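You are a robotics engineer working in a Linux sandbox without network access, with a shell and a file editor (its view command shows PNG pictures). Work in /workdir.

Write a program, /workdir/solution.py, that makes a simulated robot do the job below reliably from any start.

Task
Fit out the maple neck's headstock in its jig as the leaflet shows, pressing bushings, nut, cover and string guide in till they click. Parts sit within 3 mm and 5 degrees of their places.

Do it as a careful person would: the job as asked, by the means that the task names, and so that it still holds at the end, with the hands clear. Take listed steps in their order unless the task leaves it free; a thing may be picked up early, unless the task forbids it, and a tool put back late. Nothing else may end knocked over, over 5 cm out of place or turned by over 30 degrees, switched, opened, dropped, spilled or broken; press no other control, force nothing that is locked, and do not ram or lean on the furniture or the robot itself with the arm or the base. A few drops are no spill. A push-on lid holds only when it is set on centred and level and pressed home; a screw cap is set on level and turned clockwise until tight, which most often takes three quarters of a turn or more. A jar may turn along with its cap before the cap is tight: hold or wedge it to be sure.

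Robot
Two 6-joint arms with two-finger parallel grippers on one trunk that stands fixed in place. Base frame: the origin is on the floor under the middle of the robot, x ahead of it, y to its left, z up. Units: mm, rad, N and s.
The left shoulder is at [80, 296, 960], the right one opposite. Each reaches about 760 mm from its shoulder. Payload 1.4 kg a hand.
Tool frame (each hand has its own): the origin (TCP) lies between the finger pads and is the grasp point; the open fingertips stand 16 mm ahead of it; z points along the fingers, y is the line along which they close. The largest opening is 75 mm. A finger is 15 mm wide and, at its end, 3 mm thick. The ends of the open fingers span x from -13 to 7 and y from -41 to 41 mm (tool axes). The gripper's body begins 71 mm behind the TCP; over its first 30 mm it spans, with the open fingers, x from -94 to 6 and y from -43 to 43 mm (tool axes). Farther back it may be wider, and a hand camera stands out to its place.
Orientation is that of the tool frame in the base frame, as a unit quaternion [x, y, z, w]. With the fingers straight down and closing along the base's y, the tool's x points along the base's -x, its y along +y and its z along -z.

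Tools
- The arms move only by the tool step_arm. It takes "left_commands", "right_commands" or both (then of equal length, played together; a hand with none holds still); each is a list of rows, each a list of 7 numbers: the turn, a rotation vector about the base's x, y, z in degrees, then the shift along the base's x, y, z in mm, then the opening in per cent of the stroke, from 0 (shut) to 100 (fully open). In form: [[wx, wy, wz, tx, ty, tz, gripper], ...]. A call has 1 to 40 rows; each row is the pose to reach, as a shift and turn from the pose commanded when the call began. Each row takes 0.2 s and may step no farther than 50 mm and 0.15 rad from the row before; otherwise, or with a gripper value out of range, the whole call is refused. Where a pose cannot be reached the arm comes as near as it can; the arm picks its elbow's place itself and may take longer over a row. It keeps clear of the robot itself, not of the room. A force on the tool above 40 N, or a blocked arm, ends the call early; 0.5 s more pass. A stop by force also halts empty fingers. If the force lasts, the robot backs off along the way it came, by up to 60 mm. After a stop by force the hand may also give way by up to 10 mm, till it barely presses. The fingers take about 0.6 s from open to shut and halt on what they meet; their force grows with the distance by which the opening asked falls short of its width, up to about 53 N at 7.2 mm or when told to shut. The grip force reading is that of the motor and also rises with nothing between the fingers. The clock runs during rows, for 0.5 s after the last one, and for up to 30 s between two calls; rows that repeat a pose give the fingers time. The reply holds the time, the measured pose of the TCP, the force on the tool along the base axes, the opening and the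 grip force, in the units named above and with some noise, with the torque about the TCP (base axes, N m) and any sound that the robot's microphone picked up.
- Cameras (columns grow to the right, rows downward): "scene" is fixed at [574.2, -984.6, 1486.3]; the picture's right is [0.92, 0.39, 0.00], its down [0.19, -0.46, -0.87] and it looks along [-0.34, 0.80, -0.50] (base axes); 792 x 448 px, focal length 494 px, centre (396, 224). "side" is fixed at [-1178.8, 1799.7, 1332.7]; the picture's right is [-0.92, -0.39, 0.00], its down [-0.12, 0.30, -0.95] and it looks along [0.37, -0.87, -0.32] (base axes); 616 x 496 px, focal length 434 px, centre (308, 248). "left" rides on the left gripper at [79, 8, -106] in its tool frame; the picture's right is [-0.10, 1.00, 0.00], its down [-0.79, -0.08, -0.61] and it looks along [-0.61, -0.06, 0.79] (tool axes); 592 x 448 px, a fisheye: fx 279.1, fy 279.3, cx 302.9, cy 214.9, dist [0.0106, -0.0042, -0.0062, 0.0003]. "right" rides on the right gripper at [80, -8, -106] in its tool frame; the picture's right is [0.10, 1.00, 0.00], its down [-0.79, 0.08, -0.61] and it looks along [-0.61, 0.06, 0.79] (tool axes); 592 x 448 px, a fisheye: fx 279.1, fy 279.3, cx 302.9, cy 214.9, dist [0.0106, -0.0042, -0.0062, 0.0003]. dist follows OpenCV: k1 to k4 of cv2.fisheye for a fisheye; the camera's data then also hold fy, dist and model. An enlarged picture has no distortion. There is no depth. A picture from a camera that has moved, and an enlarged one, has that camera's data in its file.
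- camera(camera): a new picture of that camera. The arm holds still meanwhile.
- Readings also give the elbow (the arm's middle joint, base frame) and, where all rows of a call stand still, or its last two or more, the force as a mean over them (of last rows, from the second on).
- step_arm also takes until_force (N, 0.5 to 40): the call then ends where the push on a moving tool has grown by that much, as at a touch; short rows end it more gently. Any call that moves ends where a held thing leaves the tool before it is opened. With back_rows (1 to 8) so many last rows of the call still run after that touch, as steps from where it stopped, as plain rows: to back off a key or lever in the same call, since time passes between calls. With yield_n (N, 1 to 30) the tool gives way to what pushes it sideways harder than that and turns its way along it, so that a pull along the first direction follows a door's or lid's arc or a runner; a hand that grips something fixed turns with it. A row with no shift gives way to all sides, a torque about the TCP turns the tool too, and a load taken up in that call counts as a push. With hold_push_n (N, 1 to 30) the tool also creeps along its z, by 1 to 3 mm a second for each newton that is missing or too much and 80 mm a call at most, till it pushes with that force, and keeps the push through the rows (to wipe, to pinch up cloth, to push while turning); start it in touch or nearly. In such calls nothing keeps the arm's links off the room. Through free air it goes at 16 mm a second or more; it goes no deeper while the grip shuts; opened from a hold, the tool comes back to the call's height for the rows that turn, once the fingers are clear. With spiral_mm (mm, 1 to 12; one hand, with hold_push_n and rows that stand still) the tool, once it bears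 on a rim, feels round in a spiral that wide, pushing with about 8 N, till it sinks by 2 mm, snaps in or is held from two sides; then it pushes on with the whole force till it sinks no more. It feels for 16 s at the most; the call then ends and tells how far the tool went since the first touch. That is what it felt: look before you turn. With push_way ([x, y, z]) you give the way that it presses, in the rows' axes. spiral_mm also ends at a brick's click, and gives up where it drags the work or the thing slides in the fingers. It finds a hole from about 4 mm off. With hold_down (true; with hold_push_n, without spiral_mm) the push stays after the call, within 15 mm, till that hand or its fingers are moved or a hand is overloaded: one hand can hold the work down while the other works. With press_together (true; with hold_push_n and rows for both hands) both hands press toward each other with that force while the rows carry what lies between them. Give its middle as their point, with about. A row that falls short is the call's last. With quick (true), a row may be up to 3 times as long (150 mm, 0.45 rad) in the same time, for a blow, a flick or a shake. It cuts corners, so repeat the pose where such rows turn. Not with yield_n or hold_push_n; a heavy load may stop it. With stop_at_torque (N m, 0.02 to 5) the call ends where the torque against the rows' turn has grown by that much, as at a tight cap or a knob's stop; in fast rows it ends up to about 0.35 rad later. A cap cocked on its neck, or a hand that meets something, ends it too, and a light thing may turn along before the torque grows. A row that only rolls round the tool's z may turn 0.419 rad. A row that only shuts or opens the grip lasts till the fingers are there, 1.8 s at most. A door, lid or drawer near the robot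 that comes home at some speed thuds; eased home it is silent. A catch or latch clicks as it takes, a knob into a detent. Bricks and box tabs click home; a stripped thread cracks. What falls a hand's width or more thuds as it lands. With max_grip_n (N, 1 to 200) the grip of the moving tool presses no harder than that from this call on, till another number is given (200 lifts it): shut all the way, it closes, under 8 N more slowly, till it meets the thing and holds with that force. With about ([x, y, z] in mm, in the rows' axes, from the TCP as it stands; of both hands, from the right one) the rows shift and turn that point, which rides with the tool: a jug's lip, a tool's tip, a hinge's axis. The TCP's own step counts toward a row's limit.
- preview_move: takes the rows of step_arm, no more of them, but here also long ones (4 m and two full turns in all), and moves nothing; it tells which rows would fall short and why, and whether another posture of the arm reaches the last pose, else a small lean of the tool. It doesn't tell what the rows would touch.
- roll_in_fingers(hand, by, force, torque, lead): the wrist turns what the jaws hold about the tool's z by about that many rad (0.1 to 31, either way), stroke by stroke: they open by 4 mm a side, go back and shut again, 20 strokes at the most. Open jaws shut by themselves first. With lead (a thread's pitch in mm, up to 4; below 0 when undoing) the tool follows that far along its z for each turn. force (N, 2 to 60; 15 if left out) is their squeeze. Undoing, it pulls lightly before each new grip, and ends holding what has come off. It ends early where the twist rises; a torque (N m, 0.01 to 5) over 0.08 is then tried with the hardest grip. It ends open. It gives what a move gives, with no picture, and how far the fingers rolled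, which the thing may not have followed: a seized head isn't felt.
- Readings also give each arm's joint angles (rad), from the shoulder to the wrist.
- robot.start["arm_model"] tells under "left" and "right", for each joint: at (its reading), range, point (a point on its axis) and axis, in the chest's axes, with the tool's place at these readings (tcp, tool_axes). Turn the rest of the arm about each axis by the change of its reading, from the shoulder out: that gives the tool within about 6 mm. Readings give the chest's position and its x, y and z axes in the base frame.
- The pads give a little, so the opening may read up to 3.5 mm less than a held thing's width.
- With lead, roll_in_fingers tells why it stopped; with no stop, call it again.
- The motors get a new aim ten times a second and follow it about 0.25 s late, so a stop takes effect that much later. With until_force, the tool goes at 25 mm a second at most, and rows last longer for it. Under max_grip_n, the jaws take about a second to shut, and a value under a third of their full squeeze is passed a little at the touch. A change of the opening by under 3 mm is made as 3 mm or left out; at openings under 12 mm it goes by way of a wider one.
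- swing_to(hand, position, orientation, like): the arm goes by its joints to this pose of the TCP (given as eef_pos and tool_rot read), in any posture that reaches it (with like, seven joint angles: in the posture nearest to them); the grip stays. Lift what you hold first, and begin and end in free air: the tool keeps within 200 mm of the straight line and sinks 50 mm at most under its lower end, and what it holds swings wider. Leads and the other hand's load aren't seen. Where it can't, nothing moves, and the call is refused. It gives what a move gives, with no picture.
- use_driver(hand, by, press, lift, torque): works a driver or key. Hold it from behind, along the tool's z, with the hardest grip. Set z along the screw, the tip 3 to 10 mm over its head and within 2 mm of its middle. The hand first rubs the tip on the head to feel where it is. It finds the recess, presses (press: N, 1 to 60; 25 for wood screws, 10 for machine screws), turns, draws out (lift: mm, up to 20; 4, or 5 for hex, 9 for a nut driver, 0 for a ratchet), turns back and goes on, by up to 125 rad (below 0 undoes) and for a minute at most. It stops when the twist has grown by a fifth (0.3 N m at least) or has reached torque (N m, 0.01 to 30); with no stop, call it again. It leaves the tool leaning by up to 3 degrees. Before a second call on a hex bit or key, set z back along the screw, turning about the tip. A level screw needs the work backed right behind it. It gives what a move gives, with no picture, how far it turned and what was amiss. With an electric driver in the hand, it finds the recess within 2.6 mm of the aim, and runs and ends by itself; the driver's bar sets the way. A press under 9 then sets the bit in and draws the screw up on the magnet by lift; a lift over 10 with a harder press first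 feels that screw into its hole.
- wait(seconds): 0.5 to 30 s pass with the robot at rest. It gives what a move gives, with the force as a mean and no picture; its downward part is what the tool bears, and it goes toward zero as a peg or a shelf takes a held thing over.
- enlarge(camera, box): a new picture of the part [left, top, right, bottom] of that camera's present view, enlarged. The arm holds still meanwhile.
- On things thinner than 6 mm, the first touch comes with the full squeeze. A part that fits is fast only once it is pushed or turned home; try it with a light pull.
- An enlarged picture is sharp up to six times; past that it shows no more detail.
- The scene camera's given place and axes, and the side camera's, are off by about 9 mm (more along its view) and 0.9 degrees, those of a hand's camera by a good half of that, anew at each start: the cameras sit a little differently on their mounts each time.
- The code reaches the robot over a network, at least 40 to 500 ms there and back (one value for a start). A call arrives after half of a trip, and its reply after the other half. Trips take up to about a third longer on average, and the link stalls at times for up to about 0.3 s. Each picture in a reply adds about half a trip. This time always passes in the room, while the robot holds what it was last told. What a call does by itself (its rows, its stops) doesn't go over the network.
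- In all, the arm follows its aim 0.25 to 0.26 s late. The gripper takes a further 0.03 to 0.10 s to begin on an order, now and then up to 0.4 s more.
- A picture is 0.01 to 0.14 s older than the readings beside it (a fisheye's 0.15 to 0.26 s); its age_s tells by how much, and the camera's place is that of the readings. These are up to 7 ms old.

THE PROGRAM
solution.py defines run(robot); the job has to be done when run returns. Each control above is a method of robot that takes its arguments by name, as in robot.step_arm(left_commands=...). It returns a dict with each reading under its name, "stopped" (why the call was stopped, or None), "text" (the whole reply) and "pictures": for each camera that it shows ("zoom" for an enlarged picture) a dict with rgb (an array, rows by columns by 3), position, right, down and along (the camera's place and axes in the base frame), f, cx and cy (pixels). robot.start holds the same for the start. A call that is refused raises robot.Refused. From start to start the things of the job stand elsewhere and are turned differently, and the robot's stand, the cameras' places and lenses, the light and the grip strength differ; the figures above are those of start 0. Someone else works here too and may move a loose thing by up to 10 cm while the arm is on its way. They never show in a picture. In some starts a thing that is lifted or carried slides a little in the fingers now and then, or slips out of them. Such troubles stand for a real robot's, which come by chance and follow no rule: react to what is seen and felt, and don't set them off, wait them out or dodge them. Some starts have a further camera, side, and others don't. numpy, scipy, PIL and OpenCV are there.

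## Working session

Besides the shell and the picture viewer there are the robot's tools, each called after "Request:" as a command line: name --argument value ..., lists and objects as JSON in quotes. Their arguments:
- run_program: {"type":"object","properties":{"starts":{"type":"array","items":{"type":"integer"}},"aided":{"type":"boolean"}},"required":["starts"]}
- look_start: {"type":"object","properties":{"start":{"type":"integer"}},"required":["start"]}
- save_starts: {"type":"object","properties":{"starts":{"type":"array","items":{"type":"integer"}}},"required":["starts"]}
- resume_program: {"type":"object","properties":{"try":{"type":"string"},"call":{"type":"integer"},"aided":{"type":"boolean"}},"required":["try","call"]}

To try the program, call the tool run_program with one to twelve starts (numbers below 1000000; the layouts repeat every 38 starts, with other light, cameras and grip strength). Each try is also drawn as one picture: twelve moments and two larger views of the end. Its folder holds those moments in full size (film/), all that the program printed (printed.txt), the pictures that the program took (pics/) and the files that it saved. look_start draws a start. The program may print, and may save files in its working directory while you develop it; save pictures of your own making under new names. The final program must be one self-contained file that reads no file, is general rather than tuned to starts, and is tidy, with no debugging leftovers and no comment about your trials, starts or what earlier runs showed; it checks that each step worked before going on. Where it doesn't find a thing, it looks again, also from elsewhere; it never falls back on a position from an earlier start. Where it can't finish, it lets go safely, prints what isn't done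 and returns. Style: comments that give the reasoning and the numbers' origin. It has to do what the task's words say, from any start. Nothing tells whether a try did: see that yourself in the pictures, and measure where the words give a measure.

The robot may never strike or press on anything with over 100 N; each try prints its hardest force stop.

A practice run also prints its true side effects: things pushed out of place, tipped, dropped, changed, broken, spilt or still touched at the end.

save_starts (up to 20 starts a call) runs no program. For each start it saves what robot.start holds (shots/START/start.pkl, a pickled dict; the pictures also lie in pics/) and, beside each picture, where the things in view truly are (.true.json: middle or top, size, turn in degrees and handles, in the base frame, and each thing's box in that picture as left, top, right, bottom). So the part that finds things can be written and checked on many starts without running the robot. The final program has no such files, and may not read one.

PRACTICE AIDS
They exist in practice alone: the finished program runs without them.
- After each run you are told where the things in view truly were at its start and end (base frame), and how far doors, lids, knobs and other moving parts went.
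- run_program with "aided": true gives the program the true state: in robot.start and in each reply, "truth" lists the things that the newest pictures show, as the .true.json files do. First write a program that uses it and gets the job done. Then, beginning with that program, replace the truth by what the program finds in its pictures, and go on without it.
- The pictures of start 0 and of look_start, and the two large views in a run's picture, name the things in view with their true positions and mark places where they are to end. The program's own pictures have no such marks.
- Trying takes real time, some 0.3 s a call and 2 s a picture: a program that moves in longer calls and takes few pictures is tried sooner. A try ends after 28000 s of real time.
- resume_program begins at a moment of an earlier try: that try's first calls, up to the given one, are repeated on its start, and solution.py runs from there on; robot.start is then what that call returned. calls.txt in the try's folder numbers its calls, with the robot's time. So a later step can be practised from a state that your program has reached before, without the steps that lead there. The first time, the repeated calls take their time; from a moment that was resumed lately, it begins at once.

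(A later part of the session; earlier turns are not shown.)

```bash
cd /workdir; cat dev/src/c_vision.py
```

```text
# --------------------------------------------------------------------------- seeing

def to_pixels(lens, points):
    """Pixel places of points given in the camera's frame; (0, 0) is the first pixel's middle."""
    x, y, z = np.moveaxis(points, -1, 0)
    if 'dist' in lens:
        radius = np.hypot(x, y) + 1e-9
        angle = np.arctan2(radius, z)
        gain = angle * np.polyval(np.r_[lens['dist'][::-1], 1], angle ** 2) / radius
    else:
        gain = 1 / np.maximum(z, 1e-3)
    return np.stack([lens['cx'] + lens['f'] * gain * x, lens['cy'] + lens.get('fy', lens['f']) * gain * y], -1) - 0.5


def sample(image, pixels):
    return cv2.remap(image, pixels.astype('f4'), None, cv2.INTER_LINEAR)


def tones(rgb):
    """Lightness and yellowness as logarithms, which keep their contrast in a shadow."""
    return np.stack([np.log(rgb.mean(-1) + 40) * 1.4,
                     np.log((rgb[..., :2].mean(-1) + 12) / (rgb[..., 2] + 12)) * 1.2], -1)


class View:
    """A picture, the pose of the camera that took it, and the mask of its usable pixels."""

    def __init__(self, picture, T):
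        self.lens, self.T = picture, T
        self.rgb = cv2.GaussianBlur(picture['rgb'].astype('f4'), (0, 0), 0.7)
        self.uncover()

    def uncover(self):
        self.clear = np.zeros(self.rgb.shape[:2], 'u1')
        self.clear[4:-4, 4:-4] = 1

    def project(self, points):
        return to_pixels(self.lens, carry(inv(self.T), points))

    def cover(self, shape, T, margin=1.0, floor=-np.inf):
        """Rule out the pixels that a shape hides (above `floor`), and `margin` mm round them."""
        for solid in shape.solids:
            points = carry(T, solid.outline(carry(inv(T), self.T[:3, 3]), 3.0)[0])
            points = points[carry(inv(self.T), points)[:, 2] > 20]  # the rest lies far outside the picture
            if len(points) < 3 or points[:, 2].max() < floor:
                continue
            points[:, 2] = np.maximum(points[:, 2], floor)
            scale = self.lens['f'] / norm(points.mean(0) - self.T[:3, 3])
            outline = cv2.convexHull(np.clip(self.project(points), -9000, 9000).round().astype('i4'))
            cv2.fillConvexPoly(self.clear, outline, 0)
            cv2.polylines(self.clear, [outline], True, 0, int(2 * margin * scale) + 1)

    def edges(self, shape, T, floor=-np.inf):
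        """The shape's edges that should show here: points, tones, pixels, outward normals."""
        points, way, tone = shape.edges(carry(inv(T), self.T[:3, 3]))
        world = carry(T, points)
        pixels = self.project(world)
        along = unit(self.project(carry(T, points + 0.01 * way)) - pixels)
        keep = (sample(self.clear, np.clip(pixels, -9, 9000)[None])[0] > 0) & (world[:, 2] > floor)
        return points[keep], tone[keep], pixels[keep], along[keep][:, ::-1] * (-1, 1)


def find_edges(view, pixels, normals, tone, reach):
    """For each pixel, how far along its normal the nearest good edge lies, and how strong it is."""
    stride = np.maximum(reach / 12, 0.5)[:, None]
    offsets = np.arange(-16, 17) * stride
    line = pixels[:, None] + offsets[..., None] * normals[:, None]
    along = normals[:, None, ::-1] * (-1, 1) * np.maximum(stride, 0.8)[..., None]
    rgb = np.mean([sample(view.rgb, line + k * along) for k in range(-2, 3)], 0, float)
    # A logarithm would pull a blurred edge toward its dark side, so its tangent is used here.
    mean = rgb.mean(1, keepdims=True)
    profile = (tones(mean + 0.01 * (rgb - mean)) - tones(mean)) * 100
    drop = (profile[:, :-4] + profile[:, 1:-3] - profile[:, 3:-1] - profile[:, 4:]) / 2
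    plain = norm(drop)
    known = np.any(tone, axis=1)[:, None]
    strength = np.where(known, 0.75 * np.maximum((drop * tone[:, None]).sum(-1), 0) + 0.25 * plain, plain)
    strength *= sample(view.clear, line[:, 2:-2]) > 0
    left, middle, right = strength[:, :-2], strength[:, 1:-1], strength[:, 2:]
    peak = offsets[:, 3:-3] + 0.5 * stride * (left - right) / np.minimum(left + right - 2 * middle, -1e-6)
    merit = np.sqrt(middle) * (middle >= np.maximum(left, right)) * np.exp(-(peak / reach[:, None]) ** 2)
    pick = np.arange(len(pixels)), merit.argmax(1)
    return peak[pick], middle[pick] * (merit[pick] > 0)


class Fit:
    """A shape's pose from its edges in the views, starting at T, which is known to within `spread`.

    T: the pose found. info: what the pictures alone tell of it (inverse covariance of a nudge in
    the shape's frame). support: the share of the expected edges that are there. count: their number.
    """

    def __init__(self, shape, views, T, spread, reach=2.0, floor=-np.inf, frame=None):
        # `spread` holds in `frame`, if one is given. The 7th unknown: edges that all lie a little outside.
        local = np.eye(4) if frame is None else inv(frame) @ T
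        about = np.eye(7)
        about[:3, :3] = about[3:6, 3:6] = local[:3, :3]
        about[:3, 3:6] = np.cross(local[:3, 3], local[:3, :3].T).T
        prior = about.T @ np.diag(np.r_[spread, 0.1] ** -2.0) @ about
        self.T, self.info, self.support, self.count = T, np.zeros((6, 6)), 0.0, 0
        for radius in np.geomspace(reach, 0.5, 5).tolist() + [0.5]:
            rows = [self.measure(shape, view, radius, floor) for view in views]
            slope, miss, strength = (np.concatenate(column) for column in zip(*rows))
            if len(miss) < 8:
                return
            drift = np.r_[six_of(inv(T) @ self.T), 0]
            step = np.zeros(7)
            for _ in range(6):
                rest = miss - slope @ step
                # Edges are good to about 0.06 mm, but neighbours err alike: 40 count in full at most.
                weight = (strength / (strength + 0.08)) ** 2 / (1 + (3 * rest / radius) ** 2) ** 2
                weight *= min(1, 40 / len(miss)) / (0.06 * radius / 0.5) ** 2
                info = slope.T @ (slope * weight[:, None])
                step = np.linalg.solve(info + prior, slope.T @ (weight * miss) - prior @ drift)
            self.T = self.T @ nudge(step)
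        self.info = info[:6, :6] - np.outer(info[6, :6], info[6, :6]) / (info[6, 6] + prior[6, 6])
        self.support = np.mean((np.abs(miss - slope @ step) < 0.25) & (strength > 0.05))
        self.count = len(miss)

    def measure(self, shape, view, radius, floor):
        points, tone, pixels, normals = view.edges(shape, self.T, floor)
        if not len(points):
            return np.zeros((0, 7)), np.zeros(0), np.zeros(0)
        moved = view.project(carry(self.T, points[:, None] + 0.01 * np.eye(3))) - pixels[:, None]
        pull = (moved * normals[:, None]).sum(-1) / 0.01  # pixels along the normal for each mm
        scale = norm(pull)
        offset, strength = find_edges(view, pixels, normals, tone, np.maximum(radius * scale, 2.0))
        slope = np.c_[pull, np.cross(points, pull), scale] / scale[:, None]
        return slope, offset / scale, strength


def search(shape, view, poses, reach, grain=1.0, floor=-np.inf):
    """Slide the shape level, up to `reach` mm from each of the poses (which share one place).

    Gives the best pose and the share of the shape's edges that it explains. The picture is
    resampled on a level plane, `grain` mm a pixel, where sliding is a correlation.
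    """
    eye = view.T[:3, 3]
    drawn = []
    for T in poses:
        points, way, tone = shape.edges(carry(inv(T), eye))
        middle = np.array(view.clear.shape[::-1]) / 2
        keep = (np.abs(view.project(carry(T, points)) - middle) < 1.2 * middle).all(1)
        keep &= carry(T, points)[:, 2] > floor
        if keep.sum() < 8:
            return poses[0], 0.0
        drawn.append((carry(T, points[keep]), carry(T, (points + 0.01 * way)[keep]), tone[keep]))
    level = np.median(drawn[0][0][:, 2])

    def flatten(points):
        return (eye + (points - eye) * (level - eye[2]) / (points[:, 2:] - eye[2]))[:, :2] / grain

    every = flatten(np.vstack([d[0] for d in drawn]))
    low, pad = np.floor(every.min(0)).astype(int), int(reach / grain)
    size = np.ceil(every.max(0)).astype(int) - low + 1
    x, y = np.meshgrid(*(np.arange(a - pad, a + n + pad) * grain for a, n in zip(low, size)), indexing='ij')
    pixels = np.clip(view.project(np.dstack([x, y, np.full(x.shape, level)])), -9, 9000)
    blur = 0.4 * grain * view.lens['f'] / norm(drawn[0][0].mean(0) - eye)
    image = cv2.GaussianBlur(tones(sample(cv2.GaussianBlur(view.rgb, (0, 0), blur), pixels)), (0, 0), 1.0)
    clear = cv2.erode(sample(view.clear, pixels), np.ones((5, 5), 'u1')).astype('f4')
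    gx, gy = np.gradient(image, axis=(0, 1))
    # Every clear edge counts alike, so that a faint outline that fits beats a bright one that doesn't.
    gain = clear / np.sqrt((gx ** 2 + gy ** 2).sum(-1) + 0.04 ** 2)
    gx, gy = gx * gain[..., None], gy * gain[..., None]
    fields = [*np.moveaxis(np.dstack([gx, gy]), -1, 0), (gx ** 2 - gy ** 2).sum(-1), (2 * gx * gy).sum(-1), clear]
    best, found = -1.0, poses[0]
    for T, (points, ahead, tone) in zip(poses, drawn):
        place = flatten(points)
        tx, ty = unit(flatten(ahead) - place).T
        plain = ~np.any(tone, axis=1)
        weights = [*(-ty * tone.T), *(tx * tone.T), plain * (ty ** 2 - tx ** 2), plain * -2 * tx * ty, tx * 0 + 1]
        sums = []
        for field, weight in zip(fields, weights):
            stamp = np.zeros(size, 'f4')
            np.add.at(stamp, tuple((place.round().astype(int) - low).T), weight)
            sums.append(cv2.matchTemplate(field.astype('f4'), stamp, cv2.TM_CCORR) if weight.any() else 0)
        score = sum(sums[:-1]) / np.maximum(sums[-1], min(0.7 * len(place), 200))
        if score.max() > best:
            i, j = np.unravel_index(score.argmax(), score.shape)
            best, found = score.max(), shift((i - pad) * grain, (j - pad) * grain) @ T
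    return found, best


def spots(view, centre, reach, tone, size):
    """Places within `reach` of `centre`, at its height, where a patch under `size` mm has this tone."""
    x, y = np.meshgrid(*(np.arange(c - reach, c + reach) for c in centre[:2]), indexing='ij')
    places = np.dstack([x, y, np.full(x.shape, centre[2])])
    pixels = np.clip(view.project(places), -9, 9000)
    image = (tones(sample(view.rgb, pixels)) @ tone).astype('f4')
    clear = cv2.erode(sample(view.clear, pixels), np.ones((5, 5), 'u1')) > 0
    image[~clear] = np.median(image[clear]) if clear.any() else 0
    disc = cv2.getStructuringElement(cv2.MORPH_ELLIPSE, (size, size))
    image = cv2.GaussianBlur(cv2.morphologyEx(image, cv2.MORPH_TOPHAT, disc), (0, 0), size / 7)
    peaks = (image >= cv2.dilate(image, disc)) & (image > 0.12) & clear
    return places[peaks][np.argsort(-image[peaks])]
```

```bash
cd /workdir; cat dev/src/d_arm.py
```

```text
# --------------------------------------------------------------------------- calibration

class Sighting:
    def __init__(self, names, miss, root):
        self.names, self.miss, self.root, self.slopes = names, miss, root, None

    def rest(self):
        """What the sighting still misses by, in standard deviations."""
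        return self.root @ self.miss()


class Calibration:
    """Least squares over everything the hand cameras have seen of the neck, the jig and the fingers.

    The arms read some mm and degrees off, differently at each start. The unknowns are named
    blocks of numbers: each arm's errors and the poses of the things that serve as landmarks.
    """

    def __init__(self):
        self.value, self.prior, self.sightings = {}, {}, []

    def add(self, name, mean, spread):
        self.value[name] = np.array(mean, float)
        self.prior[name] = np.array(mean, float), np.array(spread, float)

    def slopes(self, names, miss):
        base, columns = miss(), []
        for name in names:
            value = self.value[name]
            for k in range(len(value)):
                value[k] += 1e-4
                columns.append((miss() - base) / 1e-4)
                value[k] -= 1e-4
        return np.array(columns).T

    def observe(self, names, miss, covariance):
        """`miss()` should be zero, within `covariance`, once the blocks `names` are right."""
        self.sightings.append(Sighting(names, miss, np.linalg.inv(np.linalg.cholesky(covariance))))
        for sighting in self.sightings[-8:]:  # older ones' slopes have settled
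            sighting.slopes = self.slopes(sighting.names, sighting.rest)
        ends = dict(zip(self.value, np.cumsum([len(v) for v in self.value.values()])))
        index = {name: np.arange(end - len(self.value[name]), end) for name, end in ends.items()}
        mean, spread = (np.concatenate(column) for column in zip(*self.prior.values()))
        for round_ in range(4):
            normal = np.diag(spread ** -2)
            pull = (mean - np.concatenate(list(self.value.values()))) / spread ** 2
            for sighting in self.sightings:
                where, rest = np.concatenate([index[name] for name in sighting.names]), sighting.rest()
                # A sighting that stays far off (a bad fit) loses its say.
                weight = 1 if round_ == 0 and sighting is self.sightings[-1] else 1 / (1 + (rest @ rest / 25) ** 2)
                normal[np.ix_(where, where)] += weight * sighting.slopes.T @ sighting.slopes
                pull[where] -= weight * sighting.slopes.T @ rest
            step = np.linalg.solve(normal, pull)
            for name in self.value:
                self.value[name] += step[index[name]]
        return norm(self.sightings[-1].rest())


# --------------------------------------------------------------------------- the arms

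def hand_at(place, tilt=0.0, yaw=0.0, lean=0.0):
    """A tool pose: fingers down and closing along y, tilted outward, leaning sideways, then turned."""
    return shift(*place) @ spin(z=yaw) @ spin(x=lean) @ spin(y=180 - tilt)


class Stopped(Failure):
    """The robot cut a move short."""


class Arm:
    """One arm with its camera. Poses given to it and read from it are true ones, as calibrated."""

    JOINTS = [0, 1, 3, 4, 5, 6]  # the third of the seven listed joints is a dummy
    # Measured by moving each joint to and fro: a joint stops this far (rad) short of its aim,
    FRICTION = np.array([5, 18, 6, 8, 10, 8]) / 1000
    DROOP = np.array([0, 3, 0, 0, 0, 0]) / 1000  # and the shoulder rests this much beyond it.
    STIFFNESS = np.array([80, 80, 80, 10, 10, 10])  # N m / rad, from pressing on the bench

    def __init__(self, robot, side, calibration):
        self.robot, self.side, self.calibration = robot, side, calibration
        start, model = robot.start, robot.start['arm_model'][side]
        chest = shift(*start['chest position'])
        self.home = np.array(model['at'])[self.JOINTS]
        self.limits = np.array(model['range'])[self.JOINTS]
        self.pivots = carry(chest, model['point'])[self.JOINTS]
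        self.axes = unit(np.array(model['axis'])[self.JOINTS])
        self.twists = np.zeros((6, 4, 4))  # each joint's motion as a matrix, for Rodrigues' formula
        self.twists[:, :3, :3] = np.cross(np.eye(3), self.axes[:, None])
        self.twists[:, :3, 3] = np.cross(self.pivots, self.axes)
        self.tool_home = chest @ pose(model['tcp'], Rotation.from_matrix(np.transpose(model['tool_axes'])).as_rotvec())
        self.q = self.q_aim = self.home
        self.aim = None  # the pose last commanded, in the robot's own terms; None while unknown
        self.sense = np.zeros(6)  # which way each joint moved last
        self.opening, self.load, self.force = 75.0, 0.0, np.zeros(3)  # mm, N, N
        self.take(start)
        self.lens = start['pictures'][side]
        axes = Rotation.from_matrix(np.transpose([self.lens[k] for k in ('right', 'down', 'along')]))
        self.mount = inv(self.forward(self.q)[0]) @ pose(self.lens['position'], axes.as_rotvec())
        # The errors: joint zeros, sag for each 100 mm of lever, play, the base's pose, the camera's.
        calibration.add(side, np.r_[[0] * 6, 0, 2, -0.5, 4, 4, 0, -2.8, -0.8, -0.3, 0, -1, -1, [0] * 12] / 1000,
                        np.r_[[0.03] * 6, [0.002] * 6, [0.001] * 6, 4, 4, 10, 0.02, 0.02, 0.005, [5] * 3, [0.015] * 3])

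    # ---- the robot's own model

    def forward(self, q):
        """The tool's pose at these joint angles (one set or many), and how it moves with each joint."""
        angle = (q - self.home)[..., None, None]
        links = np.eye(4) + np.sin(angle) * self.twists + (1 - np.cos(angle)) * (self.twists @ self.twists)
        chain = np.stack(list(itertools.accumulate(np.moveaxis(links, -3, 0), np.matmul)), -3)
        T = chain[..., 5, :, :] @ self.tool_home
        axes = (chain[..., :3, :3] @ self.axes[..., None])[..., 0]
        pivots = (chain[..., :3, :3] @ self.pivots[..., None])[..., 0] + chain[..., :3, 3]
        return T, np.swapaxes(np.concatenate([np.cross(axes, T[..., None, :3, 3] - pivots), axes], -1), -1, -2)

    def inverse(self, T, q=None):
        """Joint angles that reach the pose(s), starting from `q`; NaN where there are none."""
        if q is None:
            out = T[..., :2, 3] - self.pivots[0, :2]
            bearing = np.arctan2(out[..., 1], out[..., 0])
            roll = wrap(np.arctan2(-T[..., 0, 1], T[..., 1, 1]) - bearing, 2 * np.pi)
            q = np.stack(np.broadcast_arrays(bearing * self.axes[0, 2], 0.6, 1.4, 0.9, np.pi / 2, roll), -1)
        weight = np.repeat([1, 200], 3)
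        for _ in range(25):
            now, jacobian = self.forward(q)
            miss, jacobian = gap(now, T) * weight, jacobian * weight[:, None]
            if np.all(norm(miss) < 0.01):
                break
            across = np.swapaxes(jacobian, -1, -2)
            step = np.linalg.solve(across @ jacobian + 4 * np.eye(6), across @ miss[..., None])[..., 0]
            q = np.clip(q + step * np.minimum(1, 0.5 / (np.abs(step).max(-1, keepdims=True) + 1e-9)), *self.limits.T)
        return np.where(norm(miss)[..., None] < 0.05, q, np.nan)

    # ---- the calibrated model

    def slip(self, q, sense):
        """How far the true joint angles lie from the readings `q`."""
        zero, sag, play = self.calibration.value[self.side][:18].reshape(3, 6)
        T, jacobian = self.forward(q)
        middle = T[..., :3, :3] @ (-44, 0, -100)  # of the hand, whose weight bends the arm
        lever = jacobian[..., 4, :] * middle[..., :1] - jacobian[..., 3, :] * middle[..., 1:2] - jacobian[..., 2, :]
        return zero + sag * lever / 100 + play * sense

    def base(self):
        shoulder = shift(*self.pivots[0])
        return shoulder @ nudge(self.calibration.value[self.side][18:24]) @ inv(shoulder)

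    def camera_mount(self):
        return self.mount @ nudge(self.calibration.value[self.side][24:])

    def state(self):
        """The joint readings, and toward which side the motors pull."""
        return self.q, np.tanh((self.q_aim - self.q) / 0.003)

    def tool(self, state=None):
        q, sense = state or self.state()
        return self.base() @ self.forward(q + self.slip(q, sense))[0]

    def camera(self, state=None):
        return self.tool(state) @ self.camera_mount()

    def angles(self, T, q=None):
        """True joint angles for true pose(s); NaN if out of reach."""
        return self.inverse(inv(self.base()) @ T, q)

    def room(self, T):
        """How far (rad) the joints would stay from their stops at the pose(s); below 0 if out of reach."""
        q = np.nan_to_num(self.angles(T), nan=9.0)
        q = q - self.slip(q, 0)
        # The elbow needs more: stretched out, it loses its hold on the reach.
        return np.minimum((q - self.limits[:, 0] - (0, 0, 0.2, 0, 0, 0)).min(-1), (self.limits[:, 1] - q).min(-1))

    # ---- moving

    def take(self, reply):
        self.reply = reply
        read = pose(reply[self.side + '_eef_pos'], Rotation.from_quat(reply[self.side + '_tool_rot']).as_rotvec())
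        coarse = np.array(reply[self.side + '_joint angles'])[self.JOINTS]
        fine = self.inverse(read, coarse)  # the pose is read finer than the angles are
        self.q = coarse if np.isnan(fine[0]) else fine
        self.width = reply[self.side + '_width']

    def swing(self, q):
        """Go to joint readings `q` by the robot's own planner. The commanded pose is known afterward."""
        T = self.forward(q)[0]
        self.take(self.robot.swing_to(hand=self.side, position=T[:3, 3].tolist(), like=np.insert(q, 2, 0).tolist(),
                                      orientation=Rotation.from_matrix(T[:3, :3]).as_quat().tolist()))
        self.aim, self.q_aim = T, q

    def aims(self, path, force=(0, 0, 0), point=(0, 0, 0)):
        """The joint aims that make the arm run through true joint angles `path` in spite of its friction.

        On top of that it bears its load, and pushes with `force` (N) at `point` (tool frame).
        """
        path, far = np.array(path), self.q + self.slip(*self.state())
        senses = []
        for q in path:
            back = (q - far) * self.sense < -0.0015
            self.sense = np.where(back | (self.sense == 0), np.sign(q - far), self.sense)
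            far = np.where((q - far) * self.sense > 0, q, far)
            senses.append(self.sense)
        T, jacobian = self.forward(path)
        force = np.broadcast_to(force, (len(path), 3))
        self.force, force = force[-1], force + (0, 0, self.load)
        wrench = np.c_[force, np.cross(T[:, :3, :3] @ point, force)]
        bend = (wrench[:, None] @ jacobian)[:, 0] / 1000 / self.STIFFNESS
        return list(path - self.slip(path, np.array(senses)) + self.FRICTION * senses - self.DROOP + bend)

    def through(self, poses):
        """True joint angles for a list of poses."""
        path = self.angles(np.array(poses))
        if np.isnan(path).any():
            raise Failure(f'the {self.side} arm cannot reach {poses[-1][:3, 3].round()}')
        return list(path)

    def line(self, start, goal, step):
        return self.through(between(start, goal, step))

    def way_to(self, goal, height):
        """True joint angles that rise to `height`, cross over and come down to the goal."""
        here = self.tool()
        above = [raised(T, max(0, height - T[2, 3])) for T in (here, goal)]
        up, down = self.line(here, above[0], 15), self.line(above[1], goal, 15)
        across = np.linspace(up[-1], self.line(above[1], above[1], 15)[0], 60)
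        way = gap(*(self.forward(q)[0] for q in (across[:-1], across[1:])))
        count = int(max(norm(way[:, :3]).sum() / 35, norm(way[:, 3:]).sum() / 0.12)) + 2
        across = np.linspace(across[0], across[-1], count)
        T, jacobian = self.forward(across)
        # Joints that move evenly let the hand sink midway. The shoulder makes up for it.
        across[:, 1] += (np.linspace(T[0, 2, 3], T[-1, 2, 3], count) - T[:, 2, 3]) / jacobian[:, 2, 1]
        return [*up, *across, across[-1], *down]  # the corners come twice, as the arm would cut them

    def rows(self, aims):
        """Rows for step_arm that command these joint aims, and the poses they stand for."""
        poses = self.forward(np.array(aims))[0]
        way = gap(self.aim, poses)
        opening = np.full(len(way), np.clip(self.opening / 0.75, 0, 100))
        return np.c_[np.degrees(way[:, 3:]), way[:, :3], opening].tolist(), poses

    def run(self, aims, **options):
        return run_arms({self: aims}, **options)

    def move(self, goal, step=20.0):
        aims = self.aims(self.line(self.tool(), goal, step))
        return self.run(aims + aims[-1:] * 3)

    def travel(self, goal, height):
        aims = self.aims(self.way_to(goal, height))
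        return self.run(aims + aims[-1:] * 3)

    def glide(self, goal, force=(0, 0, 0), point=(0, 0, 0)):
        """A short move by the joints, which wanders about half as much as one by rows."""
        self.swing(self.aims(self.through([goal]), force, point)[0])

    def land(self, goal, point, within, rise=6.0, tries=8):
        """Come down on a pose till `point` (tool frame) stops `within` mm (level, upright) of its place.

        The joints stick and slip, so small corrections don't work: each landing is off by about
        0.8 mm at random, and the remedy is another landing. The hand rocks by 2 degrees on the
        way, so that every joint moves and takes up its play.
        """
        place, bias = carry(goal, point), np.zeros(3)
        rocks = np.array([shift(*place + (0, 0, rise)) @ pose(turn=turn) @ shift(*-place) @ goal
                          for turn in itertools.product((-0.03, 0, 0.03), repeat=3)])
        travel = np.nan_to_num(self.angles(goal) - self.angles(rocks))
        rock = rocks[np.minimum(travel[:, 0], np.abs(travel).min(1)).argmax()]  # the base always comes from one side
        for count in range(1, tries + 1):
            above = shift(*bias) @ rock
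            aims = self.aims(self.line(self.tool(), above, 12) + self.through([above])
                             + self.line(above, shift(*bias) @ goal, 4))
            self.run(aims + aims[-1:])
            miss = place - carry(self.tool(), point)
            if norm(miss[:2]) < within[0] and abs(miss[2]) < within[1]:
                break
            bias += miss / (count + 0.5)
        print('   land', count, miss, bias)  # DEV
        return miss

    def push(self, goal, force, point, rows=4):
        """Move toward a pose while the force (N) at `point` (tool frame) changes to `force`, and keep it."""
        forces = np.linspace(self.force, force, rows + 1)[1:]
        aims = self.aims(self.through(between(self.tool(), goal, count=rows)), forces, point)
        return self.run(aims + aims[-1:])

    def ease(self):
        """Take the push off, without moving."""
        self.force = np.zeros(3)
        self.run(list(np.linspace(self.q_aim, self.q, 3)[1:]))

    def grip(self, opening, **options):
        self.opening = opening
        return self.run([self.q_aim], **options)

    # ---- looking

    def look(self, points=None):
        """A picture: the camera's whole view, or the part that holds `points`, enlarged."""
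        T = self.camera()
        if points is None:
            picture = self.robot.camera(camera=self.side)['pictures'][self.side]
        else:
            pixels = to_pixels(self.lens, carry(inv(T), points))
            size = self.lens['rgb'].shape[1::-1]
            half = np.clip(np.ptp(pixels, axis=0).max() / 2, 40, 170)
            middle = np.clip((pixels.min(0) + pixels.max(0)) / 2, half, np.array(size) - half)
            picture = self.robot.enlarge(camera=self.side, box=np.r_[middle - half, middle + half].tolist())
            picture = picture['pictures']['zoom']
        view = View(picture, T)
        view.arm, view.state, view.tool, view.width = self, self.state(), self.tool(), self.width
        return view

    def mount_miss(self, seen):
        return six_of(self.camera_mount() @ seen)

    def sight_fingers(self):
        """Learn where the camera sits from the fingertips, which must stand against a light ground."""
        shape = fingers(round(self.width, 1))
        view = self.look(carry(self.tool(), [(0, side * (self.width / 2 + 12), 0) for side in (-1, 1)]))
        view.T = self.camera_mount()
        fit = Fit(shape, [view], np.eye(4), (3, 3, 3, 0.02, 0.02, 0.02), 3.0)
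        if fit.support > 0.6:
            covariance = np.linalg.inv(fit.info + np.eye(6) * 1e-3) + np.diag([0.1] * 3 + [0.005] * 3) ** 2
            self.calibration.observe([self.side], functools.partial(self.mount_miss, inv(view.T) @ fit.T), covariance)
        return fit


def run_arms(plans, **options):
    """Command each arm's joint aims (lists of one length), one to a row. Gives the robot's last reply."""
    plans = {arm: np.array([arm.q_aim, *aims]) for arm, aims in plans.items()}
    ways = np.array([gap(*(arm.forward(q)[0] for q in (aims[:-1], aims[1:]))) for arm, aims in plans.items()])
    counts = np.maximum(norm(ways[..., :3]) / 45, norm(ways[..., 3:]) / 0.135).max(0).astype(int) + 1  # 50 mm, 0.15 rad
    plans = {arm: np.vstack([np.linspace(a, b, count + 1)[1:] for a, b, count in zip(aims, aims[1:], counts)])
             for arm, aims in plans.items()}
    for first in range(0, counts.sum(), 40):
        commands = {}
        for arm, aims in plans.items():
            commands[arm.side + '_commands'], poses = arm.rows(aims[first:first + 40])
            arm.next_aim = poses[-1], aims[first:first + 40][-1]
        reply = arm.robot.step_arm(**commands, **options)
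        for arm in plans:
            arm.take(reply)
            arm.aim, arm.q_aim = arm.next_aim
        if reply['stopped']:
            for arm in plans:
                arm.swing(arm.q)  # a stop leaves the commanded pose somewhere on the way
            raise Stopped(reply['stopped'])
    return reply


def hide_fingers(view, margin=1.5):
    view.cover(fingers(round(view.width, 1)), view.tool, margin)
    view.cover(PALM, view.tool)
    return view
```

```bash
cd /workdir; cat dev/src/e_world.py dev/src/f_job.py
```

```text
# --------------------------------------------------------------------------- things and their grips

TILTS, YAWS = np.arange(-50, 51, 5), np.arange(0, 360, 15)  # the grips that are considered, in degrees
ANY_WAY, EITHER_WAY, ONE_WAY = range(24), (0, 12), (0,)  # as indices into YAWS


def around(point, radius):
    """The corners of an octahedron, to tell a camera which space to take in."""
    return np.asarray(point) + radius * np.vstack([np.eye(3), -np.eye(3)])


def turned(T, point, angles):
    """T turned about the vertical through `point`, by each of the angles (degrees)."""
    return [shift(*point) @ spin(z=angle) @ shift(*-np.asarray(point)) @ T for angle in angles]


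def pinch(height, tips, tilt, yaw, lean=0.0):
    """The tool's pose that pinches the z axis at `height`, with the fingers' lowest edge at `tips`."""
    sine, cosine = np.sin(np.radians(tilt)), np.cos(np.radians(tilt))
    end, back, front = FINGER[0][:3]
    x = (back + front) / 2 + 4 * sine  # a tilted pad holds a flat thing near its lower corner
    z = end - (height - tips - max((front - x) * sine, (back - x) * sine)) / cosine
    return hand_at((0, 0, height), tilt, yaw, lean) @ shift(-x, 0, -z)


@functools.lru_cache(16)
def hand_points(opening):
    """Points on the hand in the tool's frame: fingers, palm, wrist motor and camera."""
    sections = np.array(FINGER)
    points = [*itertools.product((-94, -45, 8), (-48, 0, 48), [-60]), *itertools.product([-130], (-45, 45), [-180]),
              *around((86, 0, -115), 20)]
    for z in (14.3, 7, -2, -12.4, -28, -46.7, -72):
        x0, x1, y0, y1 = (np.interp(-z, -sections[:, 0], column) for column in sections.T[1:])
        points += [(x, side * (opening / 2 + y), z) for x in np.linspace(x0, x1, 4) for y in (y0 - 4, y1) for side in (-1, 1)]
    return np.array(points)


class Kind:
    """A kind of loose part.

    tone, size: its colour and breadth (mm), for spotting it from afar.
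    width, height, tips: it is pinched where it is `width` wide, at `height`, the fingers reaching down to `tips`.
    grips: the yaws at which the fingers may close on it. turns: those by which it may sit turned in its place.
    entry: how far it goes into its hole. over: how far above its seat it is clear of everything.
    press: the opening of the fingers that press it home; None if it needs no pressing.
    """

    def __init__(self, name, shape, tone, size, width, height, tips, grips, turns, entry, over, press):
        self.name, self.shape, self.tone, self.size, self.width = name, shape, tone, size, width
        self.height, self.tips, self.turns, self.entry, self.over, self.press = height, tips, turns, entry, over, press
        self.opening, self.top = width + 10, shape.points[:, 2].max()
        self.radius = norm(shape.points - (0, 0, height / 2)).max()
        self.grasps = np.array([[pinch(height, tips, tilt, yaw) for yaw in YAWS] for tilt in TILTS])
        self.barred = np.where(np.isin(range(len(YAWS)), grips), 0, np.inf)
        self.round = turns is ANY_WAY


HEADS = Kind('machine head', HEAD, GOLD, 31, 5.8, 28, 20, ANY_WAY, ONE_WAY, 5.0, 5.0, None)
BUSHINGS = Kind('bushing', BUSHING, GOLD, 31, 14.2, 8.5, 4.0, ANY_WAY, ANY_WAY, 6.4, 19.4, 8.5)
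NUTS = Kind('nut', NUT, WHITE, 21, 6.0, 8.5, 5.0, EITHER_WAY, ONE_WAY, 5.5, 5.5, 0.0)
COVERS = Kind('truss rod cover', COVER, BLACK, 45, 30.0, 9.2, 6.0, EITHER_WAY, ONE_WAY, 7.3, 7.3, 0.0)
GUIDES = Kind('string guide', GUIDE, STEEL, 21, 12.0, 15.5, 11.0, ANY_WAY, ANY_WAY, 8.0, 8.0, 0.0)


class Thing:
    """A shape at pose T. A loose part also has a kind, and has no pose while it is lost."""

    def __init__(self, shape, T=None, kind=None):
        self.shape, self.T, self.kind = shape, T, kind
        self.done = False

    def points(self):
        return carry(self.T, self.shape.points)


class Landmark(Thing):
    """A thing that lies level on the bench and whose pose is part of the calibration."""

    def __init__(self, calibration, shape, T):
        self.calibration, self.shape, self.name = calibration, shape, len(calibration.value)
        self.anchor = shift(T[0, 3], T[1, 3], BENCH) @ spin(z=yaw_of(T))
        calibration.add(self.name, np.zeros(6), (100, 100, 0.4, 0.0005, 0.001, 0.3))

    @property
    def T(self):
        return self.anchor @ nudge(self.calibration.value[self.name])

    def sighted(self, view, fit):
        """Feed a fit to the calibration. Gives how far off it stays, in standard deviations."""
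        seen = inv(view.T) @ fit.T
        # What the arm's model leaves out: about 0.3 mm and 1.5 mrad at the fingertips.
        tips = inv(fit.T) @ view.tool
        spread = np.array([six_of(tips @ nudge(row) @ inv(tips)) for row in np.diag([0.3] * 3 + [0.0015] * 3)])
        covariance = np.linalg.inv(fit.info + np.diag([1e-4] * 3 + [1] * 3)) + spread.T @ spread
        return self.calibration.observe([view.arm.side, self.name],
                                        functools.partial(self.miss, view.arm, view.state, seen), covariance)

    def miss(self, arm, state, seen):
        return six_of(inv(arm.camera(state) @ seen) @ self.T)


class Bench:
    """What is known to be where."""

    def __init__(self):
        self.neck = self.jig = self.rack = None
        self.parts = [Thing(kind.shape, kind=kind) for kind in [HEADS] * 6 + [BUSHINGS] * 6 + [NUTS, COVERS, GUIDES]]

    def all_of(self, kind):
        return [part for part in self.parts if part.kind is kind]

    def things(self, skip=None):
        return [thing for thing in [self.neck, self.jig, self.rack, *self.parts]
                if thing is not None and thing is not skip and thing.T is not None]

    @staticmethod
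    def beside(points, T, body):
        """How far the points lie outside the footprint of a body at pose T (below 0: inside)."""
        ways = ring(0, 0, 0, 1, 16) @ spin(z=yaw_of(T))[:3, :3].T
        return (points @ ways.T - (carry(T, body) @ ways.T).max(0)).max(-1)

    def ground(self, place):
        """The height of the broad surface at a place: bench, rack, jig or neck."""
        return max([BENCH] + [carry(thing.T, body)[:, 2].max() for thing in self.things() if thing.shape.bulk
                              and thing not in self.parts for body in thing.shape.bulk
                              if np.ptp(body[:, 0]) > 10 and self.beside(place, thing.T, body) < 0])

    def clearance(self, points, skip=None):
        """How clear the points are of everything: 1 stands for 6 mm beside a thing or 3 mm above it."""
        clear = (points[..., 2] - BENCH) / 3
        middle = points.reshape(-1, 3).mean(0)
        for thing in self.things(skip):
            for body in thing.shape.bulk:
                if self.beside(middle, thing.T, body) < 300:
                    above = (points[..., 2] - carry(thing.T, body)[:, 2].max()) / 3
                    low = above < 1
                    clear[low] = np.minimum(clear[low], np.maximum(above[low], self.beside(points[low], thing.T, body) / 6))
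        return clear

    def mask(self, view, skip=None):
        """Rule out what the hand and the known parts (but one) hide in a view."""
        hide_fingers(view)
        for part in self.parts:
            if part is not skip and part.T is not None and norm(part.T[:3, 3] - view.T[:3, 3]) < 700:
                view.cover(part.shape, part.T, 1.0, self.ground(part.T[:3, 3]))
        return view

    def free_spots(self):
        """Places on the bare bench, between its front edge and the jig, where a part can be set down."""
        spots = carry(self.jig.T, list(itertools.product(range(-215, -80, 25), range(-130, 400, 25), [0])))
        room = np.min([self.beside(spots, thing.T, body) for thing in self.things() for body in thing.shape.bulk], 0)
        return spots[room > min(50, room.max() - 5)]


def locate(shape, view, T, point, reach, swing, heights=(0,)):
    """Find a flat landmark near pose T: within `reach` mm at `point`, and `swing` degrees."""
    guesses = []
    for height in heights:
        poses = turned(raised(T, height), point, np.linspace(-swing, swing, 2 * int(swing / 1.5) + 1))
        guesses.append(search(shape, view, poses, reach, 1.5 if reach > 30 else 1.0))
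    fits = [Fit(shape, [view], guess, (10, 10, 10, 0.06, 0.06, 0.06), 3.5 if len(heights) > 1 else 2.0, frame=shift(*point))
            for guess, _ in sorted(guesses, key=lambda guess: -guess[1])[:2]]
    return max(fits, key=lambda fit: fit.support)


def recognise(kind, view, poses, reach, floor):
    """The fit of a part that stands within `reach` mm of one of the poses, as high up as they do."""
    guess, _ = search(kind.shape, view, poses, reach, 0.6, floor)
    level, eye = carry(guess, kind.shape.points)[:, 2].min(), view.T[:3, 3]
    roll = 0.001 if kind.round else 0.1
    fit = Fit(kind.shape, [view], guess, (3, 3, 1, 0.1, 0.1, roll), 2.0, floor)
    # One picture tells the direction of a part well and its distance badly, so it is slid along
    # the line of sight till it rests on its ground. A slight lean is taken for noise.
    T = fit.T
    leaning = lean_of(T) > 5
    if not leaning:
        middle = shift(z=kind.height / 2)
        T = shift(*(T @ middle)[:3, 3]) @ spin(z=yaw_of(T)) @ inv(middle)
    ray = T[:3, 3] - eye
    T = shift(*ray * (level - carry(T, kind.shape.points)[:, 2].min()) / ray[2]) @ T
    lean = 0.05 if leaning else 0.003
    return Fit(kind.shape, [view], T, (2, 2, 0.1, lean, lean, roll), 1.0, floor, frame=shift(*T[:3, 3]))


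def vantage(arm, point, back, tilt=5, yaw=0):
    """A pose in reach, as near as can be to the one asked, that shows the point clear of the fingers."""
    grid = np.array(list(itertools.product(range(0, 55, 5), range(-90, 91, 10))))
    aside = shift(0.325 * (106 + back) - 79, 0, -back)  # the point lies 18 degrees off the fingers' direction
    poses = np.array([hand_at(point, *angles) @ aside for angles in grid])
    cost = np.where(arm.room(poses) > 0.1, np.abs(grid - (tilt, yaw)) @ (1, 0.3), np.inf)
    if np.isinf(cost.min()):
        raise Failure(f'the {arm.side} arm cannot look at {np.round(point)}')
    return poses[cost.argmin()]


# --------------------------------------------------------------------------- choosing grips

CRUISE = BENCH + 72  # the tallest things in the way are the posts in the jig, 56 mm high


def grip_costs(bench, arm, part, T):
    """For each of the kind's grips, how awkward it is with the part at T; inf where it is impossible."""
    tools = T @ part.kind.grasps
    room = np.minimum(arm.room(tools), arm.room(raised(tools, max(0, CRUISE - T[2, 3]) + 10)))
    clear = np.zeros(room.shape)
    if room.max() > 0.04:
        reached = tools[room > 0.04]
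        points = hand_points(part.kind.opening) @ np.swapaxes(reached[:, :3, :3], 1, 2) + reached[:, None, :3, 3]
        clear[room > 0.04] = bench.clearance(points, part).min(1)
    tilt = np.degrees(np.arcsin(-tools[..., 2, 0]))  # a level camera judges distance badly
    lean = np.degrees(np.arcsin(tools[..., 2, 1]))
    facing = np.cross(tools[..., :3, 1], (0, 0, 1))[..., :2] @ unit(T[:2, 3] - arm.pivots[0, :2])  # 1: straight out
    cost = (3 * np.maximum(0, 1 - room / 0.25) ** 2 + 3 * np.maximum(0, 1 - clear) ** 2
            + ((tilt - 5) / 40) ** 2 + (lean / 25) ** 2 + 0.15 * (1 - facing))
    return np.where((clear > 0.15) & (tools[..., 2, 2] < -0.5), cost, np.inf)


def match(take, put, turns):
    """The cheapest grip that serves at both ends of a move: its cost, the part's turn, its index."""
    total = take + np.array([np.roll(put, -turn, 1) for turn in turns])
    turn, *index = np.unravel_index(total.argmin(), total.shape)
    return total.min(), turns[turn], tuple(index)


def next_move(bench, arms, part, seat):
    """The next move that takes a part toward its seat: cost, arm, grasp, goal, and whether that is the seat.

    Only the first arm reaches the seats. A part that it can't bring there in one go is first
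    set down on the bench, by either arm, where and how it suits.
    """
    kind, first = part.kind, arms[0]
    take = {arm: grip_costs(bench, arm, part, part.T) + kind.barred for arm in arms}
    end = grip_costs(bench, first, part, raised(seat, 3 + max(0, kind.entry - kind.tips))) + kind.barred
    cost, turn, index = match(take[first], end, kind.turns)
    moves = [(cost, first, kind.grasps[index], seat @ spin(z=YAWS[turn]), True)]
    detour = 1.2  # the cost of handling it twice
    if cost > detour + end.min() and kind is not GUIDES:  # the guide doesn't stand on its pin
        spots = bench.free_spots()
        for arm in (arm for arm in arms if take[arm].min() < np.inf):
            reach = np.max([np.abs(norm(spots[:, :2] - a.pivots[0, :2]) - 380) for a in (first, arm)], 0)
            for spot in spots[np.argsort(reach + 0.1 * norm(spots - part.T[:3, 3]))[:6:3]]:
                there = {a: grip_costs(bench, a, part, shift(*spot)) for a in {first, arm}}
                for turn in ANY_WAY:
                    onward = match(np.roll(there[first], -turn, 1) + kind.barred, end, kind.turns)[0]
                    cost, _, index = match(take[arm], there[arm], [turn])
                    moves.append((cost + onward + detour, arm, kind.grasps[index], shift(*spot) @ spin(z=YAWS[turn]), False))
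    return min(moves, key=lambda move: move[0])

# --------------------------------------------------------------------------- finding things

class Eyes:
    """Calibrates the arms and keeps the picture of the bench up to date."""

    # Views (tilt, yaw, distance) that differ enough to tell an arm's errors apart.
    ROUND = ((25, -40, 90), (0, 50, 80), (30, 0, 70), (15, 80, 80), (10, -80, 80))

    def __init__(self, robot):
        self.calibration, self.bench = Calibration(), Bench()
        self.arms = self.right, self.left = [Arm(robot, side, self.calibration) for side in ('right', 'left')]
        self.busy = []  # the arms that are out over the bench

    @staticmethod
    def rest_pose(arm):
        return hand_at((300, np.sign(arm.pivots[0, 1]) * 400, 950))

    def park(self, keep=None):
        for arm in self.busy:
            if arm is not keep:
                arm.travel(self.rest_pose(arm), CRUISE + 18)
        self.busy = [keep] if keep else []

    def go(self, arm, goal, hang=18.0):
        """Take the hand to a pose, over everything on the bench; `hang` mm hang below its TCP."""
        self.park(arm)
        arm.travel(goal, CRUISE + hang)

    def find(self, arm, shape, guess, point, reach, swing):
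        """Make a landmark of the shape, whose `point` is within about `reach` mm of where `guess` puts it."""
        for aside in ((0, 0), (0, 90), (-60, -90), (80, 0), (60, 180), (60, -180)):
            T = shift(*aside) @ guess
            self.go(arm, vantage(arm, carry(T, point), 200, 10))
            view = self.bench.mask(hide_fingers(arm.look(), 8))
            T, _ = search(shape, view, turned(T, carry(T, point), np.arange(-swing, swing + 1, 1.5)), reach, 2.0)
            place = carry(T, point)
            try:
                self.go(arm, vantage(arm, place, 150))
            except Failure:
                continue
            view = self.bench.mask(hide_fingers(arm.look(around(place, 120)), 8))
            fit = locate(shape, view, T, place, 40, 6, range(-24, 25, 8))
            print('find', s6(fit.T), fit.support, fit.count)  # DEV
            if fit.support > 0.68 and fit.count > 100:
                landmark = Landmark(self.calibration, shape, fit.T)
                landmark.sighted(view, fit)
                return landmark
        raise Failure('a thing that the job needs is not to be found')

    def sight(self, arm, landmark, point, tilt, yaw, back, shape=None, doubt=15):
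        """Improve the calibration by one more view of a landmark, which may seem `doubt` mm off."""
        place = carry(landmark.T, point)
        self.go(arm, vantage(arm, place, back, tilt, yaw))
        view = self.bench.mask(hide_fingers(arm.look(around(place, 65 + doubt)), 8))
        fit = locate(shape or landmark.shape, view, landmark.T, place, doubt, 3 if doubt < 30 else 6,
                     (0,) if doubt < 30 else range(-24, 25, 8))
        good = fit.support > 0.68 and fit.count > 60
        off = carry(fit.T, point) - place  # DEV
        chi = landmark.sighted(view, fit) if good else -1
        print('sight', arm.side, point, tilt, yaw, off, '%.2f %d chi %.1f' % (fit.support, fit.count, chi))  # DEV
        return good

    def calibrate(self):
        bench, right, left = self.bench, self.right, self.left
        for arm in self.arms:
            arm.swing(arm.angles(self.rest_pose(arm)))
        bench.neck = self.find(right, NECK, shift(350, -250, BENCH), (0, 20, HEADSTOCK), 220, 12)
        for view, y in zip(self.ROUND, (20, 20, 80, 100, 20)):
            self.sight(right, bench.neck, (0, y, HEADSTOCK), *view)
        bench.jig = self.find(right, JIG, shift(*carry(bench.neck.T, (200, 0, 0))), (0, 0, PLATE), 180, 6)
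        for view in ((35, -35, 80), (30, 40, 80), (30, 0, 50), (10, 0, 70)):
            self.sight(right, bench.jig, (0, 0, PLATE), *view)
        self.sight_fingers(right, (-130, 0, 0))
        self.sight(left, bench.neck, (0, 500, FRETBOARD), 5, 0, 150, doubt=45)
        for view, y in zip(self.ROUND, (500, 480, 430, 400, 480)):
            self.sight(left, bench.neck, (0, y, FRETBOARD), *view)
        self.sight(left, bench.neck, (0, 260, FRETBOARD), 20, -40, 80)
        self.sight_fingers(left, (-160, 400, 0))
        for view in ((15, 0, 90), (30, -30, 80)):
            self.sight(left, bench.jig, (0, 538, 42), *view, shape=CRADLE)
        bench.rack = Landmark(self.calibration, RACK, bench.jig.T @ RACK_BY_JIG)
        if not any([self.sight(left, bench.rack, (0, y, RACK_TOP), 5, 0, 110, doubt=6) for y in (210, -55)]):
            bench.rack = self.find(left, RACK, bench.rack.T, (0, 80, RACK_TOP), 120, 6)

    def sight_fingers(self, arm, place):
        """Sight the fingertips against the bench, near a place given in the jig's frame."""
        for step in range(5):
            self.go(arm, hand_at(raised(self.bench.jig.T @ shift(*place), 130)[:3, 3] + (-25 * step, 30 * step, 0), 5))
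            fit = arm.sight_fingers()
            print('fingers', s6(fit.T), fit.support)  # DEV
            if fit.support > 0.6:
                return
        raise Failure(f'the {arm.side} camera does not make out its fingers')

    def examine(self, arm, part, poses, reach):
        """Look for the part within `reach` mm of the poses. If it is there, it gets its new pose."""
        kind, place = part.kind, poses[0][:3, 3]
        view = self.bench.mask(arm.look(around(place + (0, 0, kind.height / 2), kind.radius + reach)), part)
        return self.read(view, part, poses, reach)

    def read(self, view, part, poses, reach):
        fit = recognise(part.kind, view, poses, reach, self.bench.ground(poses[0][:3, 3]) + 0.7)
        print('   see', part.kind.name, s6(fit.T), '%.2f %d' % (fit.support, fit.count))  # DEV
        if fit.support > 0.6 and fit.count > 40:
            part.T = fit.T
            return True
        return False

    def lost(self, kind):
        return [part for part in self.bench.all_of(kind) if part.T is None]

    def scan(self, arm, centre, kind, reach=220):
        """From high up, zoom in on each spot near `centre` that has the kind's colour."""
        bench = self.bench
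        self.go(arm, vantage(arm, centre, 220))
        view = bench.mask(arm.look())
        places = spots(view, centre + (0, 0, 12), reach, kind.tone, kind.size)
        print('scan', arm.side, centre, len(places))  # DEV
        for place in places[:12]:
            if not self.lost(kind):
                return
            if all(norm(part.T[:3, 3] - place) > 22 for part in bench.parts if part.T is not None):
                T = shift(*place[:2], bench.ground(place))
                self.examine(arm, self.lost(kind)[0], turned(T, place, [0] if kind.round else range(0, 360, 10)), 20)

    def hunt(self, kind, near):
        """Search the bench for the lost parts of a kind, beginning near a place."""
        grid = carry(self.bench.jig.T, list(itertools.product((-110, -210, 20), (-60, 140, 320, 500), [0])))
        for centre in [near, *sorted(grid, key=lambda centre: norm(centre - near))]:
            if not self.lost(kind):
                return
            arm = min(self.arms, key=lambda arm: norm(centre - arm.pivots[0]))
            self.scan(arm, np.r_[centre[:2], BENCH], kind)

    def survey(self):
        """Find all the parts: those of the rack at their places there, the machine heads on the bench."""
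        bench, left = self.bench, self.left
        places = [(NUTS, -78, RACK_TOP), (GUIDES, -42, 4), (COVERS, 0, 8)] + [(BUSHINGS, y, RACK_TOP) for _, y in PINS]
        for first in range(0, len(places), 3):
            self.go(left, vantage(left, carry(bench.rack.T, (0, places[first + 1][1], RACK_TOP)), 90))
            for kind, y, z in places[first:first + 3]:
                T = bench.rack.T @ shift(0, y, z)
                self.examine(left, self.lost(kind)[0], turned(T, T[:3, 3], [0] if kind.round else range(-15, 16, 5)), 18)
        self.hunt(HEADS, carry(bench.jig.T, (-100, 40, 0)))
```

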